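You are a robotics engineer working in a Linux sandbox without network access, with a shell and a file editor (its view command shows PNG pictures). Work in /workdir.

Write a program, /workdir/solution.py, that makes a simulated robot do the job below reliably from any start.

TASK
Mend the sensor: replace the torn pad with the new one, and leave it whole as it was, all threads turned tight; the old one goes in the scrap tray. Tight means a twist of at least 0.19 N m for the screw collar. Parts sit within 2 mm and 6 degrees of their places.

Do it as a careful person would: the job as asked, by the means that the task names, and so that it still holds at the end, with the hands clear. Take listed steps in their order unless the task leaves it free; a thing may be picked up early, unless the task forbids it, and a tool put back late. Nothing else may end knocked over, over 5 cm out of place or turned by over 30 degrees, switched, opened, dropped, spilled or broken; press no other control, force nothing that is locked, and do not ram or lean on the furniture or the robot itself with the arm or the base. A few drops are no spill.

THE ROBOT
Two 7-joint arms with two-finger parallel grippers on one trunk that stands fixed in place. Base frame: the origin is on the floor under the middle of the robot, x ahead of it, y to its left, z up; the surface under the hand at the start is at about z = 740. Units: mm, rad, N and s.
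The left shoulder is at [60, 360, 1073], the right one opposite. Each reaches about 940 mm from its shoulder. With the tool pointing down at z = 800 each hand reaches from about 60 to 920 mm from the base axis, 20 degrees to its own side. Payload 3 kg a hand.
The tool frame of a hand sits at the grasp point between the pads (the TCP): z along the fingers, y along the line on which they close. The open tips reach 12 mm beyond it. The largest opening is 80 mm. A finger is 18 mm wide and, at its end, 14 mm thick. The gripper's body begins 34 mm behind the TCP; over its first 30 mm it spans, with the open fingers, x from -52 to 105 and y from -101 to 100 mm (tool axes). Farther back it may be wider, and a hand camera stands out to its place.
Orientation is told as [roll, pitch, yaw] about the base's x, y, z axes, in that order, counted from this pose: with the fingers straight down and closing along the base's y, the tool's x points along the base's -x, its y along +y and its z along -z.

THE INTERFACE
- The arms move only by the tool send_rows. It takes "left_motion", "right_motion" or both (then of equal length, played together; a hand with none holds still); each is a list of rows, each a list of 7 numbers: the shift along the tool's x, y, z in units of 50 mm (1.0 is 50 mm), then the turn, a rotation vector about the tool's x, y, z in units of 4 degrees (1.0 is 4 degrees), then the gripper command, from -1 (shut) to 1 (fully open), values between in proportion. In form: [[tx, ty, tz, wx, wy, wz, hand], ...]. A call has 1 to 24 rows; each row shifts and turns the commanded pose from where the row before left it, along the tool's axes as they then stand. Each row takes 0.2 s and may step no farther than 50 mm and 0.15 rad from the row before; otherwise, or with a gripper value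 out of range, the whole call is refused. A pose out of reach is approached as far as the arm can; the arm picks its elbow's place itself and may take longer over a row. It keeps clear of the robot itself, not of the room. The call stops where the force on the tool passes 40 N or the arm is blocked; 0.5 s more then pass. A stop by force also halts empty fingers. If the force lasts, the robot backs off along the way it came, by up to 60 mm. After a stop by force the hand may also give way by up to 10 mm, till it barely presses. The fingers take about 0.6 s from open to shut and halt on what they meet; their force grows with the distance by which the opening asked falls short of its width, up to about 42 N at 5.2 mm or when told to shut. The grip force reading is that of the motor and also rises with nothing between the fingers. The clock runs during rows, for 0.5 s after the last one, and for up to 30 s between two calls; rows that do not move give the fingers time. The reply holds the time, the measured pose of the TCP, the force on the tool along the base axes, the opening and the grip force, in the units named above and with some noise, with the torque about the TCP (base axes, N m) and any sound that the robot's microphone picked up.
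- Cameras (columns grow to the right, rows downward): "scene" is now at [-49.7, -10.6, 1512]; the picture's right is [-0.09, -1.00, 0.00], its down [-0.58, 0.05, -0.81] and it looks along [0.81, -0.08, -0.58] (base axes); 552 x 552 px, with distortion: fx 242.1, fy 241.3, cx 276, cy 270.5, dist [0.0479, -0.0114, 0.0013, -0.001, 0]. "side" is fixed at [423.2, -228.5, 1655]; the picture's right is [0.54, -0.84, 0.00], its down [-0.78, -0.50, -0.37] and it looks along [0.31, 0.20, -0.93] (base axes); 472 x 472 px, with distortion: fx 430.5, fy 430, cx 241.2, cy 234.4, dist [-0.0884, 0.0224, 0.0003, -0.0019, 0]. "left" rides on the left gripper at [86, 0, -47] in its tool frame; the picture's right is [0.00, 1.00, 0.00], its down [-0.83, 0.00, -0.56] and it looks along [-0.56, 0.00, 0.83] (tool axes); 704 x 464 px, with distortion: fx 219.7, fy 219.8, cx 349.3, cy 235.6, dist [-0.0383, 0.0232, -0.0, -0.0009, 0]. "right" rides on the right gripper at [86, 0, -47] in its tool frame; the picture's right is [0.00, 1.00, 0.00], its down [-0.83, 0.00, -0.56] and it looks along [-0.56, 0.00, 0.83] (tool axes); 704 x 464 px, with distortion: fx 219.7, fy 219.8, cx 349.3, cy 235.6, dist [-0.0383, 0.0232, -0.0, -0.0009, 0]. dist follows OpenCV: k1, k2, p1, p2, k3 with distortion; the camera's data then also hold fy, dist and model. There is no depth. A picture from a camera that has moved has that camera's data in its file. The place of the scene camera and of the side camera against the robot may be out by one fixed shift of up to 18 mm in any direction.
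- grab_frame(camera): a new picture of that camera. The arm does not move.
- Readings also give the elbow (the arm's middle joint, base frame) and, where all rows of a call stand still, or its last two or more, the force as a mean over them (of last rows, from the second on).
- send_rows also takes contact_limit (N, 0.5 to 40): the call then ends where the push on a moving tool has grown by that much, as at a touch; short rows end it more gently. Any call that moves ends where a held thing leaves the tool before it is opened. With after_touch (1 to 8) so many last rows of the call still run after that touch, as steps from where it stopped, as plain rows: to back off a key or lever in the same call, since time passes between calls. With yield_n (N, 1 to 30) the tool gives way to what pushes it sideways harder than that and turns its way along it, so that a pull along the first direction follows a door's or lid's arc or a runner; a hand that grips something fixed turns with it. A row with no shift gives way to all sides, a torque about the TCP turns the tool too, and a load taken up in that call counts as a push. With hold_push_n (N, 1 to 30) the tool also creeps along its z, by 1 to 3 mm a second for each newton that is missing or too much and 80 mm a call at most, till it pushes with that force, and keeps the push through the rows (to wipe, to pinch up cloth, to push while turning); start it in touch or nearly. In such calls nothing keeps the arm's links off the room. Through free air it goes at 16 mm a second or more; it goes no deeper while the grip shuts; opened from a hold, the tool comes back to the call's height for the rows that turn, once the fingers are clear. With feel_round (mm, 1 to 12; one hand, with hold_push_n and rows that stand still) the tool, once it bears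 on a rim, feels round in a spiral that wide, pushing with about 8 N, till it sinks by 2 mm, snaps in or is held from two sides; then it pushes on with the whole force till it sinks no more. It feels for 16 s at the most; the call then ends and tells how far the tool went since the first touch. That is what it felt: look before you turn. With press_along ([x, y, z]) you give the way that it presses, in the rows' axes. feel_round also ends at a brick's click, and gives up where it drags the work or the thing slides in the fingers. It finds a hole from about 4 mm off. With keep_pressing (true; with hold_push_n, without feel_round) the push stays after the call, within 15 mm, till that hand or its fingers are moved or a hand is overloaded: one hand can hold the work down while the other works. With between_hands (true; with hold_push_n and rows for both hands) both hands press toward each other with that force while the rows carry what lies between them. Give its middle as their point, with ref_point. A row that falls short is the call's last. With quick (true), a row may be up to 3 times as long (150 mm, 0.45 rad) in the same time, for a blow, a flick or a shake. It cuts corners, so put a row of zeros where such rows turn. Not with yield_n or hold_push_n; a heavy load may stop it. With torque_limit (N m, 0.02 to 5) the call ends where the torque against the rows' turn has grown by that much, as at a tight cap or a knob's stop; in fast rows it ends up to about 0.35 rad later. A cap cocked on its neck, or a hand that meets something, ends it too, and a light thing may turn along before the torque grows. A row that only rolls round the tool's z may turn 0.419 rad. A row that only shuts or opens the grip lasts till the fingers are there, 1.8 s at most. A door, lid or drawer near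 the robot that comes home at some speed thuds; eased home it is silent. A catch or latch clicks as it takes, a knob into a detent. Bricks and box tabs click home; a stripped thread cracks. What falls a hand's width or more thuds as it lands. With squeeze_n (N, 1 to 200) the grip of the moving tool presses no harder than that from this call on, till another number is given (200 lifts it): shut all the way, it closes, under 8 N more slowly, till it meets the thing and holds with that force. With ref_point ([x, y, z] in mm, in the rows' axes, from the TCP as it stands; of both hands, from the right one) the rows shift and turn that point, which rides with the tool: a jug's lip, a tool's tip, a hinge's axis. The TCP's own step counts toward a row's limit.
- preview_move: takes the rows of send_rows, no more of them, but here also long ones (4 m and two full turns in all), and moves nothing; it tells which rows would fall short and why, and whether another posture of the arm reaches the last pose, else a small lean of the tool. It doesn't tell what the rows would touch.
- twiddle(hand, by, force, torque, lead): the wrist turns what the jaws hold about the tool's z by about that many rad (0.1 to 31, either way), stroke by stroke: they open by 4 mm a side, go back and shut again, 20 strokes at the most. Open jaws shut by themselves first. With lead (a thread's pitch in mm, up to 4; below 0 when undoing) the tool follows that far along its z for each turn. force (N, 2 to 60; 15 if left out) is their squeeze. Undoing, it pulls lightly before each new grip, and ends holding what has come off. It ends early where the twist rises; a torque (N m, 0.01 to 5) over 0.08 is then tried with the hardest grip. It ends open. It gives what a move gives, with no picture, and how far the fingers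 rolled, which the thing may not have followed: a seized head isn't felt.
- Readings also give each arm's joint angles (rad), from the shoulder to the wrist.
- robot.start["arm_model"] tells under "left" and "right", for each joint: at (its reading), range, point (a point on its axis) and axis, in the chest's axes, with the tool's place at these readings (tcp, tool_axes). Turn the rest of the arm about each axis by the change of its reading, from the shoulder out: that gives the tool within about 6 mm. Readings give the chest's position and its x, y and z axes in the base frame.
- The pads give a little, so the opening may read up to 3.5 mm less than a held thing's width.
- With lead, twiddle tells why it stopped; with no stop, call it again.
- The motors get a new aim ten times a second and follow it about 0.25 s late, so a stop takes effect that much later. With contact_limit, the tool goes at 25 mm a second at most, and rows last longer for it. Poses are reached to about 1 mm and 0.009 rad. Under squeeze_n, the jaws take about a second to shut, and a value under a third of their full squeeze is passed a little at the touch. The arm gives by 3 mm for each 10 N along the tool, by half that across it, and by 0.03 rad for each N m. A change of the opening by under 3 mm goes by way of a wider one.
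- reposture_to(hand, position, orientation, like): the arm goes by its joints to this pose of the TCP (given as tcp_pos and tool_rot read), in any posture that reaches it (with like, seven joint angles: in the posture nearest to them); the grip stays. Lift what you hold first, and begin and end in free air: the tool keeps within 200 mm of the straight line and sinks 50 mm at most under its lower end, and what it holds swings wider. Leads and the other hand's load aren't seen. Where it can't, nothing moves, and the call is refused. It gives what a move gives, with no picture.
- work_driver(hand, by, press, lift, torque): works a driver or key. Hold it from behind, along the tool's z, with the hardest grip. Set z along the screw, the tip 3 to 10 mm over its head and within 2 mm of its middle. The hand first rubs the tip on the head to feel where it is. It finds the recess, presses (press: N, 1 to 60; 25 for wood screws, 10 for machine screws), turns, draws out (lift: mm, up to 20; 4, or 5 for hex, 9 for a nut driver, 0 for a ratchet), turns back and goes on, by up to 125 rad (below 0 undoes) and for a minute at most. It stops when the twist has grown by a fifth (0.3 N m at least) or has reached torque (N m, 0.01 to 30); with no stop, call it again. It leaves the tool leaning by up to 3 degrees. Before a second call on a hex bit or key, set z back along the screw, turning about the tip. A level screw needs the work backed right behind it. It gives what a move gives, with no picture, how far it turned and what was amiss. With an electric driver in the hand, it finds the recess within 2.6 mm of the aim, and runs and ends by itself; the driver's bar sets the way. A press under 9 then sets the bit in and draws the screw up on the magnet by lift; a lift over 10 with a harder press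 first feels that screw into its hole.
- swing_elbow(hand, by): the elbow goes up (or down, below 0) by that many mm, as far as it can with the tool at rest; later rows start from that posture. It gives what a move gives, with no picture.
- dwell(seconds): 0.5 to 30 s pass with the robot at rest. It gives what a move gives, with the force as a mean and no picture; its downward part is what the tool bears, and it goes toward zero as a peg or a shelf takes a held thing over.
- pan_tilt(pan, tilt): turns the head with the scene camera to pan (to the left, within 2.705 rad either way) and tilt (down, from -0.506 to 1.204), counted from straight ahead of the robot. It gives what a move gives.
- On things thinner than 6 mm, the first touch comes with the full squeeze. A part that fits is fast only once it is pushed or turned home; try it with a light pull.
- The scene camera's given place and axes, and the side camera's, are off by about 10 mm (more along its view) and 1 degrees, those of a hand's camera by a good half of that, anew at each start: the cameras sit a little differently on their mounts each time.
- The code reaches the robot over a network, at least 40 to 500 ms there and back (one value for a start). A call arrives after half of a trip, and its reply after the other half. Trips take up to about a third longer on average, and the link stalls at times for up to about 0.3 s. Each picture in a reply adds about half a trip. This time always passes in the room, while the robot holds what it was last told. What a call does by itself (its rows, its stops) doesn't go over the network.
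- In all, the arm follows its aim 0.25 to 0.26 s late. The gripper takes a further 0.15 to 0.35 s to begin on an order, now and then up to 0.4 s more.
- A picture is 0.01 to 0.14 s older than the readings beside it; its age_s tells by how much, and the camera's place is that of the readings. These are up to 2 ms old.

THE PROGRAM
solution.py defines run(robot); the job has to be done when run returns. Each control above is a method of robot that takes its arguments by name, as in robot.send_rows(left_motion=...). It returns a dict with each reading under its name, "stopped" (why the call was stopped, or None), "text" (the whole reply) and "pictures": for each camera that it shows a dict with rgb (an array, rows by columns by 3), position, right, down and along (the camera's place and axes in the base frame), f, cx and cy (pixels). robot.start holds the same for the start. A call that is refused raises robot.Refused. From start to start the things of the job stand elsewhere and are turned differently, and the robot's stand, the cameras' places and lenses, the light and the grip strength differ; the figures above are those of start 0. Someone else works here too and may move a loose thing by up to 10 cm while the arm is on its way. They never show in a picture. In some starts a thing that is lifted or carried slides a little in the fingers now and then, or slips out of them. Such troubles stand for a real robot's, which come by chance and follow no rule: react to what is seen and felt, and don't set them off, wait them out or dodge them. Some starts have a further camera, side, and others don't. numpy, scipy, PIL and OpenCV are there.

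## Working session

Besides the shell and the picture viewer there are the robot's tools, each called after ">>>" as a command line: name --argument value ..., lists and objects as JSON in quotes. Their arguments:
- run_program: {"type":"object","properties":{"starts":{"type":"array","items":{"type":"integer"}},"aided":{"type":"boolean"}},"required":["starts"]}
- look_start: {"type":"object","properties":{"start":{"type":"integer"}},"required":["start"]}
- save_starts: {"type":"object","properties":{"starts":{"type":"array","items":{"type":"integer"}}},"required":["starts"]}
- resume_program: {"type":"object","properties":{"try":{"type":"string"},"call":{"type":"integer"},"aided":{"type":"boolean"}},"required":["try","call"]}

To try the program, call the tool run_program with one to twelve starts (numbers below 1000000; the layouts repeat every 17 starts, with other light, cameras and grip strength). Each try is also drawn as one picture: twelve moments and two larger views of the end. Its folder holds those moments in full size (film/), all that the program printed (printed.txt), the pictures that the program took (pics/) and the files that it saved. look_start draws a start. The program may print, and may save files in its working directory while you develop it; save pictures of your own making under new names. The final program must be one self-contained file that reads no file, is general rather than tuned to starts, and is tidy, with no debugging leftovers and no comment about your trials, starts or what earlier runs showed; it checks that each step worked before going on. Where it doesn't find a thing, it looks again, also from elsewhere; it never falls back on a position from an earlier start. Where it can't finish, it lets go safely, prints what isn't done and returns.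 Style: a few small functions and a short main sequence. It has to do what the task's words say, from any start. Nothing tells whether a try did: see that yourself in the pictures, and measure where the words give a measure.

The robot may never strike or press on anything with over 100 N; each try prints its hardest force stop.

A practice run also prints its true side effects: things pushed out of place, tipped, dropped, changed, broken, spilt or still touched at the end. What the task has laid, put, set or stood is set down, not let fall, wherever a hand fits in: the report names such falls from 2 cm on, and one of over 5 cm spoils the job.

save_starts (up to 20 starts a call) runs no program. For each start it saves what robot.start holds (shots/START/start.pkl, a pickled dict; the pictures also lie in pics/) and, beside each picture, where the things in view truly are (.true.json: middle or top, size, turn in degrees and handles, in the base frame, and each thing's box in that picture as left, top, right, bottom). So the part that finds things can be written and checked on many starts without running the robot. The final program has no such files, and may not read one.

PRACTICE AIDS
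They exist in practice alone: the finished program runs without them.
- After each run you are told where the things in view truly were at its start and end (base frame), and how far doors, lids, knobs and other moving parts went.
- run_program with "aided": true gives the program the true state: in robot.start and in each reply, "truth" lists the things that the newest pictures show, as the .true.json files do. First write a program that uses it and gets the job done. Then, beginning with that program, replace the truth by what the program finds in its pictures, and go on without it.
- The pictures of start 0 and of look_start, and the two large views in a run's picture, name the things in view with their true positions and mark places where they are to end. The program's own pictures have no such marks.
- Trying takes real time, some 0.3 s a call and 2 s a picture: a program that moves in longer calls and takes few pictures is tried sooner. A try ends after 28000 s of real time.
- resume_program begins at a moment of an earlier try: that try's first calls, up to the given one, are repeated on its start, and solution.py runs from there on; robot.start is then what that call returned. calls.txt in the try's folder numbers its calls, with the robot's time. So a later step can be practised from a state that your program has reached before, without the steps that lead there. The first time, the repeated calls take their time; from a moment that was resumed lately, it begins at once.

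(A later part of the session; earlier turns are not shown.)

```bash
cd /workdir; cut -c1-230 runs/013_start0/log.txt | grep -v "= fit 0" | head -130
```

```text
  1 2s find_sensor>park>go L[429.3, 414.7, 1059.1] r[-0.2, -0.1, -0.1] F[0.0, -1.0, 0.0] T-0.02 w79.8 
        * new pad[783, -282, 755]t0 clamp ring[720, -150, 810]t0 screw collar[720, -150, 802]t0 torn pad[720, -150, 807]t0 spares dish[592, -343, 747]t0 cradle bracket[480, -210, 760]t0
  2 5s find_sensor>search>views_around>look_over>go R[588.5, 0.5, 1040.6] r[-0.2, 0.1, -0.1] F[0.0, -1.0, 1.0] T0.01 w79.8 
        * scrap tray[698, 128, 754]t0 touch sensor leaflet[934, -184, 873]t0
  3 PIC find_sensor>search>views_around>look_over>look
  4 8s find_sensor>search>go R[588.3, -79.9, 1039.5] r[0.1, -0.1, 0.0] F[0.0, 0.0, -0.0] T-0.01 w79.8 
  5 PIC find_sensor>search>look
     = spot sensor [726.9, -148.0, 730.2] tilt 1.5
  6 12s find_sensor>calibrate>look_over>go R[741.6, -149.4, 919.7] r[0.0, 0.1, 0.0] F[0.0, -0.0, -1.0] T0.03 w79.8 
  7 PIC find_sensor>calibrate>look_over>look
     = spot sensor [726.5, -148.7, 732.4] tilt 0.6
  8 PIC find_sensor>calibrate>look
  9 18s find_sensor>calibrate>go R[727.0, -149.0, 861.2] r[-0.1, -0.1, 75.2] F[-1.0, -0.0, -0.0] T0.0 w79.8 
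 10 19s find_sensor>calibrate>go R[726.2, -148.3, 849.5] r[-0.1, -0.1, 75.0] F[1.0, 0.0, 0.0] T-0.02 w79.8 
 11 PIC find_sensor>calibrate>look
 12 23s find_sensor>calibrate>go R[726.7, -147.5, 849.0] r[-0.5, 0.4, -0.4] F[0.0, 1.0, -1.0] T0.01 w79.8 
 13 PIC find_sensor>calibrate>look
 14 26s find_sensor>calibrate>go R[726.3, -149.3, 849.9] r[0.0, 0.1, -70.0] F[0.0, -0.0, 0.0] T0.03 w79.8 
 15 PIC find_sensor>calibrate>look
     = fit_mount [1.50658, -2.52308, -9.08638, -0.00179, -0.01024, -0.00362] [719.39, -149.84, 740.0]
 16 32s find_sensor>calibrate>feel_table>jaws R[726.2, -149.2, 850.0] r[0.0, 0.1, -69.7] F[-0.0, 0.0, -0.0] T-0.01 w42.2 
 17 34s find_sensor>calibrate>feel_table>go R[720.2, -149.8, 844.5] r[-0.1, -0.3, -0.1] F[0.0, 1.0, -0.0] T0.02 w42.2 
 18 36s find_sensor>calibrate>feel_table>go R[718.6, -149.8, 842.7] r[0.0, 0.2, 0.2] F[-0.0, -1.0, 1.0] T0.02 w42.2 
 19 39s find_sensor>calibrate>feel_table>feel R[718.7, -149.9, 831.0] r[0.0, 0.2, 0.2] F[1.0, 0.0, 0.0] T0.0 w42.2 >> stopped in row 14 (right hand): the force on the tool changed by as much as was asked; the commanded pose now li
 20 41s find_sensor>calibrate>feel_table>go R[718.9, -149.7, 842.9] r[0.0, 0.2, 0.2] F[1.0, 0.0, -0.0] T0.0 w42.2 
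     = feel_table 739.7
     = fit_mount [1.50766, -2.69119, -8.8418, -0.00177, -0.01024, -0.00362] [719.38, -149.84, 739.7]
 21 44s set_aside>find_free_place>views_around>look_over>go R[718.7, -149.9, 859.2] r[0.0, 0.2, 0.2] F[-0.0, -0.0, -0.0] T0.0 w42.2 
 22 47s set_aside>find_free_place>views_around>look_over>go R[558.3, -150.0, 997.2] r[0.1, 0.0, -0.4] F[-1.0, 0.0, -1.0] T0.02 w42.2 
 23 PIC set_aside>find_free_place>views_around>look_over>look
     = find_free_place [591.4, -149.8, 739.7]
 24 51s set_aside>pick>find>look_closely>look_over>go R[736.6, -147.2, 861.5] r[-0.1, -0.2, 0.2] F[-1.0, -1.0, 0.0] T0.0 w42.2 
 25 PIC set_aside>pick>find>look_closely>look_over>look
     = spot screw collar [719.1, -149.8, 785.3] tilt 0.1
 26 54s set_aside>pick>unscrew>grip_collar>jaws R[736.6, -147.0, 860.1] r[-0.1, -0.1, 0.2] F[0.0, -0.0, -1.0] T-0.01 w74.1 
 27 57s set_aside>pick>unscrew>grip_collar>go R[718.0, -151.6, 863.3] r[0.0, 0.3, -70.0] F[-0.0, 0.0, -0.0] T0.0 w74.1 
 28 58s set_aside>pick>unscrew>grip_collar>go R[720.3, -149.7, 838.2] r[0.0, -0.2, -70.0] F[0.0, -0.0, 1.0] T0.01 w74.1 
 29 61s set_aside>pick>unscrew>grip_collar>feel R[719.8, -149.9, 807.4] r[0.0, -0.2, -70.0] F[-0.0, -0.0, -0.0] T-0.02 w74.1 
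 30 62s set_aside>pick>unscrew>grip_collar>go R[719.6, -150.0, 807.9] r[0.0, -0.2, -70.0] F[-1.0, 0.0, -0.0] T0.02 w74.1 
 31 64s set_aside>pick>unscrew>grip_collar>close_on>jaws R[719.7, -149.9, 808.9] r[0.0, -0.2, -70.0] F[3.0, -0.0, 1.0] T0.03 w57.6 
 32 67s set_aside>pick>unscrew>roll R[719.8, -150.2, 809.5] r[0.0, -0.1, 90.6] F[5.0, 2.0, -1.0] T-0.04 w57.6 
        * screw collar[720, -150, 803]t0
 33 69s set_aside>pick>unscrew>feel R[719.9, -150.2, 809.5] r[0.0, -0.1, 90.6] F[4.0, 2.0, -1.0] T0.03 w57.6 >> stopped in row 3 (right hand): the force on the tool changed by as much as was asked; the commanded pose now lies on t
 34 71s set_aside>pick>unscrew>grip_collar>jaws R[719.8, -150.2, 809.4] r[0.0, -0.1, 90.7] F[0.0, 0.0, -1.0] T-0.02 w73.8 
 35 74s set_aside>pick>unscrew>grip_collar>roll R[719.0, -149.2, 809.7] r[0.1, -0.1, -71.2] F[-2.0, 0.0, 1.0] T-0.02 w73.8 
 36 75s set_aside>pick>unscrew>grip_collar>go R[719.6, -150.0, 807.0] r[-0.2, 0.3, -69.4] F[-0.0, 1.0, -0.0] T0.01 w73.8 
 37 77s set_aside>pick>unscrew>grip_collar>close_on>jaws R[720.0, -149.9, 807.1] r[-0.2, 0.3, -69.4] F[-0.0, 1.0, 1.0] T-0.01 w57.7 
 38 80s set_aside>pick>unscrew>roll R[720.1, -150.4, 807.9] r[-0.1, 0.1, 90.6] F[1.0, -1.0, 1.0] T0.04 w57.7 
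        * screw collar[720, -150, 804]t0
 39 81s set_aside>pick>unscrew>feel R[720.1, -150.4, 807.9] r[-0.1, 0.1, 90.4] F[0.0, -0.0, -0.0] T0.05 w57.7 >> stopped in row 2 (right hand): the force on the tool changed by as much as was asked; the commanded pose now lies on 
 40 82s set_aside>pick>unscrew>grip_collar>jaws R[720.1, -150.3, 808.0] r[-0.1, 0.1, 90.4] F[-0.0, 0.0, -0.0] T0.0 w73.8 
 41 85s set_aside>pick>unscrew>grip_collar>roll R[719.3, -150.1, 807.6] r[0.1, 0.3, -70.1] F[-0.0, 0.0, -1.0] T-0.01 w73.8 
 42 87s set_aside>pick>unscrew>grip_collar>go R[719.3, -150.3, 807.6] r[-0.2, -0.1, -69.7] F[0.0, -0.0, 1.0] T-0.05 w73.8 
 43 89s set_aside>pick>unscrew>grip_collar>close_on>jaws R[719.8, -150.0, 807.7] r[-0.1, -0.1, -69.7] F[-1.0, 0.0, -0.0] T0.0 w57.3 
 44 91s set_aside>pick>unscrew>roll R[720.0, -150.2, 808.4] r[-0.1, 0.0, 90.3] F[0.0, -1.0, -2.0] T0.06 w57.3 
 45 93s set_aside>pick>unscrew>feel R[720.0, -150.2, 808.4] r[-0.1, 0.0, 90.1] F[-1.0, 1.0, 0.0] T0.05 w57.3 >> stopped in row 3 (right hand): the force on the tool changed by as much as was asked; the commanded pose now lies on t
 46 94s set_aside>pick>unscrew>grip_collar>jaws R[720.0, -150.2, 808.5] r[-0.2, 0.0, 90.1] F[1.0, 0.0, 0.0] T0.0 w74.5 
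 47 97s set_aside>pick>unscrew>grip_collar>roll R[720.1, -150.0, 808.9] r[-0.2, 0.1, -70.3] F[0.0, -0.0, 0.0] T-0.02 w74.5 
 48 98s set_aside>pick>unscrew>grip_collar>go R[718.9, -149.8, 807.4] r[0.3, -0.1, -69.8] F[1.0, -0.0, 1.0] T-0.01 w74.5 
 49 100s set_aside>pick>unscrew>grip_collar>close_on>jaws R[719.8, -149.5, 807.5] r[0.2, -0.1, -69.8] F[1.0, -1.0, 0.0] T-0.01 w56.5 
 50 103s set_aside>pick>unscrew>roll R[720.0, -150.6, 808.1] r[0.0, 0.1, 90.6] F[4.0, -1.0, 0.0] T-0.05 w56.5 
        * screw collar[720, -150, 805]t0
 51 105s set_aside>pick>unscrew>feel R[720.0, -150.6, 808.2] r[0.0, 0.1, 90.7] F[1.0, -0.0, 0.0] T0.07 w56.5 >> stopped in row 3 (right hand): the force on the tool changed by as much as was asked; the commanded pose now lies on t
 52 106s set_aside>pick>unscrew>grip_collar>jaws R[719.1, -149.6, 808.4] r[0.0, 0.1, 90.6] F[0.0, 0.0, -0.0] T0.03 w73.6 
 53 109s set_aside>pick>unscrew>grip_collar>roll R[719.4, -150.2, 808.0] r[-0.1, -0.3, -70.6] F[0.0, 1.0, -1.0] T0.0 w73.6 
 54 111s set_aside>pick>unscrew>grip_collar>go R[719.8, -149.8, 808.3] r[0.0, -0.2, -69.7] F[1.0, 0.0, 0.0] T0.0 w73.6 
 55 113s set_aside>pick>unscrew>grip_collar>close_on>jaws R[719.7, -149.4, 808.3] r[0.1, 0.1, -69.7] F[-0.0, -1.0, 1.0] T0.0 w57.2 
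 56 116s set_aside>pick>unscrew>roll R[720.1, -150.7, 808.8] r[0.1, 0.0, 90.6] F[2.0, -4.0, 0.0] T0.04 w56.8 
        * screw collar[720, -150, 806]t0
 57 118s set_aside>pick>unscrew>feel R[720.1, -150.7, 808.8] r[0.1, 0.0, 90.9] F[-1.0, -5.0, 1.0] T-0.02 w56.8 >> stopped in row 3 (right hand): the force on the tool changed by as much as was asked; the commanded pose now lies on
 58 120s set_aside>pick>unscrew>grip_collar>jaws R[720.0, -150.6, 808.8] r[0.1, 0.0, 91.3] F[1.0, -0.0, 1.0] T-0.04 w73.8 
 59 123s set_aside>pick>unscrew>grip_collar>roll R[719.5, -149.5, 808.0] r[0.2, 0.1, -71.4] F[-0.0, 1.0, 0.0] T0.02 w73.8 
 60 124s set_aside>pick>unscrew>grip_collar>go R[719.0, -149.8, 807.6] r[0.2, 0.1, -69.9] F[-0.0, 1.0, 0.0] T-0.02 w73.8 
 61 126s set_aside>pick>unscrew>grip_collar>close_on>jaws R[719.9, -149.5, 807.7] r[0.3, 0.1, -69.4] F[3.0, 0.0, -1.0] T0.0 w57.4 
 62 128s set_aside>pick>unscrew>roll R[720.0, -150.9, 808.3] r[0.2, 0.1, 90.2] F[4.0, -0.0, 0.0] T0.0 w57.6 
 63 130s set_aside>pick>unscrew>feel R[720.0, -150.9, 808.3] r[0.2, 0.1, 90.2] F[4.0, -1.0, -0.0] T0.01 w57.6 >> stopped in row 3 (right hand): the force on the tool changed by as much as was asked; the commanded pose now lies on 
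 64 132s set_aside>pick>unscrew>grip_collar>jaws R[719.0, -149.9, 808.4] r[0.2, 0.1, 90.2] F[0.0, -1.0, 1.0] T-0.03 w74.3 
 65 134s set_aside>pick>unscrew>grip_collar>roll R[719.0, -150.3, 809.1] r[0.1, 0.1, -70.1] F[0.0, 0.0, -1.0] T-0.01 w74.3 
 66 136s set_aside>pick>unscrew>grip_collar>go R[718.7, -149.8, 807.0] r[0.1, 0.0, -69.8] F[0.0, -0.0, 0.0] T0.02 w74.3 
 67 138s set_aside>pick>unscrew>grip_collar>close_on>jaws R[719.5, -149.6, 806.9] r[0.2, 0.0, -69.8] F[4.0, 2.0, 0.0] T0.01 w57.6 
 68 140s set_aside>pick>unscrew>roll R[719.6, -150.4, 807.6] r[0.1, 0.0, 90.6] F[2.0, -2.0, 0.0] T-0.03 w57.6 
        * screw collar[720, -150, 807]t0
 69 142s set_aside>pick>unscrew>feel R[719.8, -149.7, 812.5] r[0.1, 0.1, 90.6] F[1.0, -2.0, -0.0] T0.01 w57.6 >> stopped in row 5 (right hand): the force on the tool changed by as much as was asked; the commanded pose now lies on 
        * screw collar[720, -149, 812]t0
 70 144s set_aside>pick>unscrew>grip_collar>jaws R[718.7, -148.8, 812.4] r[0.1, 0.2, 90.4] F[1.0, -1.0, -0.0] T-0.05 w73.5 
        * screw collar[720, -150, 807]t0
 71 147s set_aside>pick>unscrew>grip_collar>roll R[718.9, -149.1, 812.2] r[0.0, 0.1, -70.4] F[1.0, 1.0, -1.0] T0.0 w73.5 
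 72 148s set_aside>pick>unscrew>grip_collar>go R[719.1, -150.2, 807.6] r[-0.2, -0.4, -69.6] F[1.0, 0.0, 1.0] T-0.03 w73.5 
 73 151s set_aside>pick>unscrew>grip_collar>close_on>jaws R[719.8, -149.8, 807.4] r[-0.2, -0.4, -69.6] F[3.0, 1.0, 0.0] T0.02 w57.9 
 74 154s set_aside>pick>unscrew>roll R[719.9, -150.8, 808.7] r[0.0, 0.4, 89.6] F[-1.0, -2.0, 1.0] T-0.36 w57.9 
 75 156s set_aside>pick>unscrew>feel R[719.9, -150.8, 808.7] r[-0.1, 0.4, 89.6] F[-1.0, -0.0, 1.0] T-0.31 w57.9 >> stopped in row 3 (right hand): the force on the tool changed by as much as was asked; the commanded pose now lies o
 76 157s set_aside>pick>unscrew>grip_collar>jaws R[719.0, -150.8, 809.1] r[-0.1, 0.4, 90.1] F[0.0, -1.0, 0.0] T0.0 w73.8 
 77 160s set_aside>pick>unscrew>grip_collar>roll R[719.9, -150.1, 809.4] r[-0.1, -0.4, -70.1] F[0.0, 0.0, -0.0] T0.01 w73.8 
 78 161s set_aside>pick>unscrew>grip_collar>go R[719.0, -150.0, 806.9] r[0.1, 0.0, -69.6] F[-0.0, 0.0, 1.0] T0.04 w73.8 
 79 163s set_aside>pick>unscrew>grip_collar>close_on>jaws R[719.9, -149.5, 806.9] r[0.1, 0.0, -69.6] F[4.0, 2.0, 0.0] T-0.02 w57.8 
 80 166s set_aside>pick>unscrew>roll R[719.9, -151.4, 807.7] r[0.0, -0.2, 89.7] F[3.0, -2.0, 1.0] T-0.61 w57.8 
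 81 168s set_aside>pick>unscrew>feel R[719.9, -151.3, 807.7] r[0.0, -0.1, 89.7] F[3.0, -2.0, 0.0] T-0.15 w57.8 >> stopped in row 3 (right hand): the force on the tool changed by as much as was asked; the commanded pose now lies on
 82 169s set_aside>pick>unscrew>grip_collar>jaws R[719.0, -150.1, 808.1] r[0.0, -0.1, 90.2] F[-1.0, 1.0, 0.0] T0.01 w73.7 
 83 172s set_aside>pick>unscrew>grip_collar>roll R[719.4, -149.9, 808.3] r[0.0, 0.3, -70.3] F[-0.0, 1.0, -1.0] T-0.02 w73.7 
 84 173s set_aside>pick>unscrew>grip_collar>go R[719.2, -149.7, 808.4] r[-0.2, -0.1, -69.8] F[-0.0, -0.0, 0.0] T0.01 w73.7 
 85 176s set_aside>pick>unscrew>grip_collar>close_on>jaws R[719.8, -149.2, 808.0] r[-0.1, -0.1, -69.8] F[1.0, 3.0, 1.0] T0.0 w57.9 
 86 177s set_aside>pick>unscrew>roll R[719.7, -150.0, 807.1] r[-0.3, -0.3, -21.9] F[1.0, 2.0, -1.0] T0.03 w57.8 >> stops so far: 1, the hardest at 40 N | stopped in row 4 (right hand): the force on the tool passed its limit at 40 
!!! Trouble: the collar would not turn.
 87 179s let_go R[719.7, -150.0, 807.0] r[-0.3, -0.3, -21.9] F[-0.0, 1.0, 0.0] T0.04 w57.8 >> stops so far: 1, the hardest at 40 N
 88 180s let_go>feel R[719.7, -150.0, 807.0] r[-0.3, -0.3, -22.0] F[-1.0, -1.0, 0.0] T0.06 w57.8 >> stops so far: 1, the hardest at 40 N | stopped in row 2 (right hand): the force on the tool changed by as much as was asked; the c
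 89 182s let_go>jaws R[719.7, -150.1, 807.0] r[-0.3, -0.3, -22.0] F[-1.0, -1.0, -0.0] T0.01 w73.9 >> stops so far: 1, the hardest at 40 N
 90 184s let_go R[719.5, -150.3, 860.1] r[-0.3, -0.3, -22.0] F[-1.0, 1.0, -0.0] T0.0 w73.9 >> stops so far: 1, the hardest at 40 N
 91 186s set_aside>find_free_place>views_around>look_over>go R[557.8, -150.0, 998.0] r[0.0, -0.3, 0.0] F[0.0, -0.0, 1.0] T0.01 w73.9 >> stops so far: 1, the hardest at 40 N
 92 PIC set_aside>find_free_place>views_around>look_over>look
     = find_free_place [591.4, -151.8, 739.7]
 93 189s set_aside>pick>find>look_closely>look_over>go R[735.3, -148.6, 859.9] r[-0.1, 0.4, 0.4] F[0.0, 0.0, 1.0] T0.0 w73.9 >> stops so far: 1, the hardest at 40 N
 94 PIC set_aside>pick>find>look_closely>look_over>look
     = spot screw collar [720.0, -150.0, 789.5] tilt 0.6
 95 191s set_aside>pick>unscrew>grip_collar>jaws R[735.1, -148.5, 859.3] r[-0.1, 0.2, 0.4] F[-1.0, 1.0, 1.0] T-0.02 w73.9 >> stops so far: 1, the hardest at 40 N
 96 194s set_aside>pick>unscrew>grip_collar>go R[719.9, -150.0, 859.9] r[0.0, 0.1, -70.3] F[1.0, 0.0, -1.0] T-0.03 w73.9 >> stops so far: 1, the hardest at 40 N
 97 195s set_aside>pick>unscrew>grip_collar>go R[718.8, -150.6, 838.0] r[0.0, 0.1, -70.0] F[0.0, 0.0, 1.0] T0.01 w73.9 >> stops so far: 1, the hardest at 40 N
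 98 198s set_aside>pick>unscrew>grip_collar>feel R[719.4, -150.1, 809.1] r[0.0, 0.1, -70.0] F[1.0, 0.0, 0.0] T-0.01 w73.9 >> stops so far: 1, the hardest at 40 N
 99 199s set_aside>pick>unscrew>grip_collar>go R[719.5, -150.1, 807.4] r[-0.1, 0.1, -70.0] F[0.0, 0.0, 0.0] T-0.01 w73.9 >> stops so far: 1, the hardest at 40 N
100 202s set_aside>pick>unscrew>grip_collar>close_on>jaws R[720.0, -149.9, 807.3] r[0.0, 0.1, -70.0] F[4.0, -0.0, 1.0] T0.04 w58.0 >> stops so far: 1, the hardest at 40 N
101 203s set_aside>pick>unscrew>roll R[719.1, -149.8, 807.0] r[0.0, -0.4, -8.0] F[-0.0, 1.0, 0.0] T-0.02 w57.4 >> stops so far: 2, the hardest at 40 N | stopped in row 5 (right hand): the force on the tool passed its limit at 40 N
!!! Trouble: the collar would not turn.
102 205s let_go R[719.1, -149.8, 807.0] r[0.0, -0.4, -8.0] F[1.0, 2.0, 1.0] T-0.05 w57.4 >> stops so far: 2, the hardest at 40 N
103 206s let_go>feel R[719.1, -149.8, 807.0] r[0.0, -0.4, -8.0] F[-1.0, 0.0, -0.0] T-0.04 w57.4 >> stops so far: 2, the hardest at 40 N | stopped in row 2 (right hand): the force on the tool changed by as much as was asked; the co
104 208s let_go>jaws R[719.1, -149.8, 806.9] r[0.0, -0.4, -8.0] F[-0.0, 1.0, 1.0] T0.02 w73.4 >> stops so far: 2, the hardest at 40 N
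105 210s let_go R[719.4, -150.3, 860.2] r[0.0, -0.4, -8.0] F[2.0, -0.0, -0.0] T0.0 w73.4 >> stops so far: 2, the hardest at 40 N
106 212s set_aside>find_free_place>views_around>look_over>go R[555.5, -152.2, 998.0] r[-0.1, -0.2, 0.1] F[1.0, 0.0, -0.0] T-0.01 w73.4 >> stops so far: 2, the hardest at 40 N
107 PIC set_aside>find_free_place>views_around>look_over>look
     = find_free_place [593.4, -135.8, 739.7]
108 215s set_aside>pick>find>look_closely>look_over>go R[735.6, -145.4, 860.7] r[0.0, 0.2, 0.1] F[-1.0, 1.0, 1.0] T0.0 w73.4 >> stops so far: 2, the hardest at 40 N
109 PIC set_aside>pick>find>look_closely>look_over>look
```

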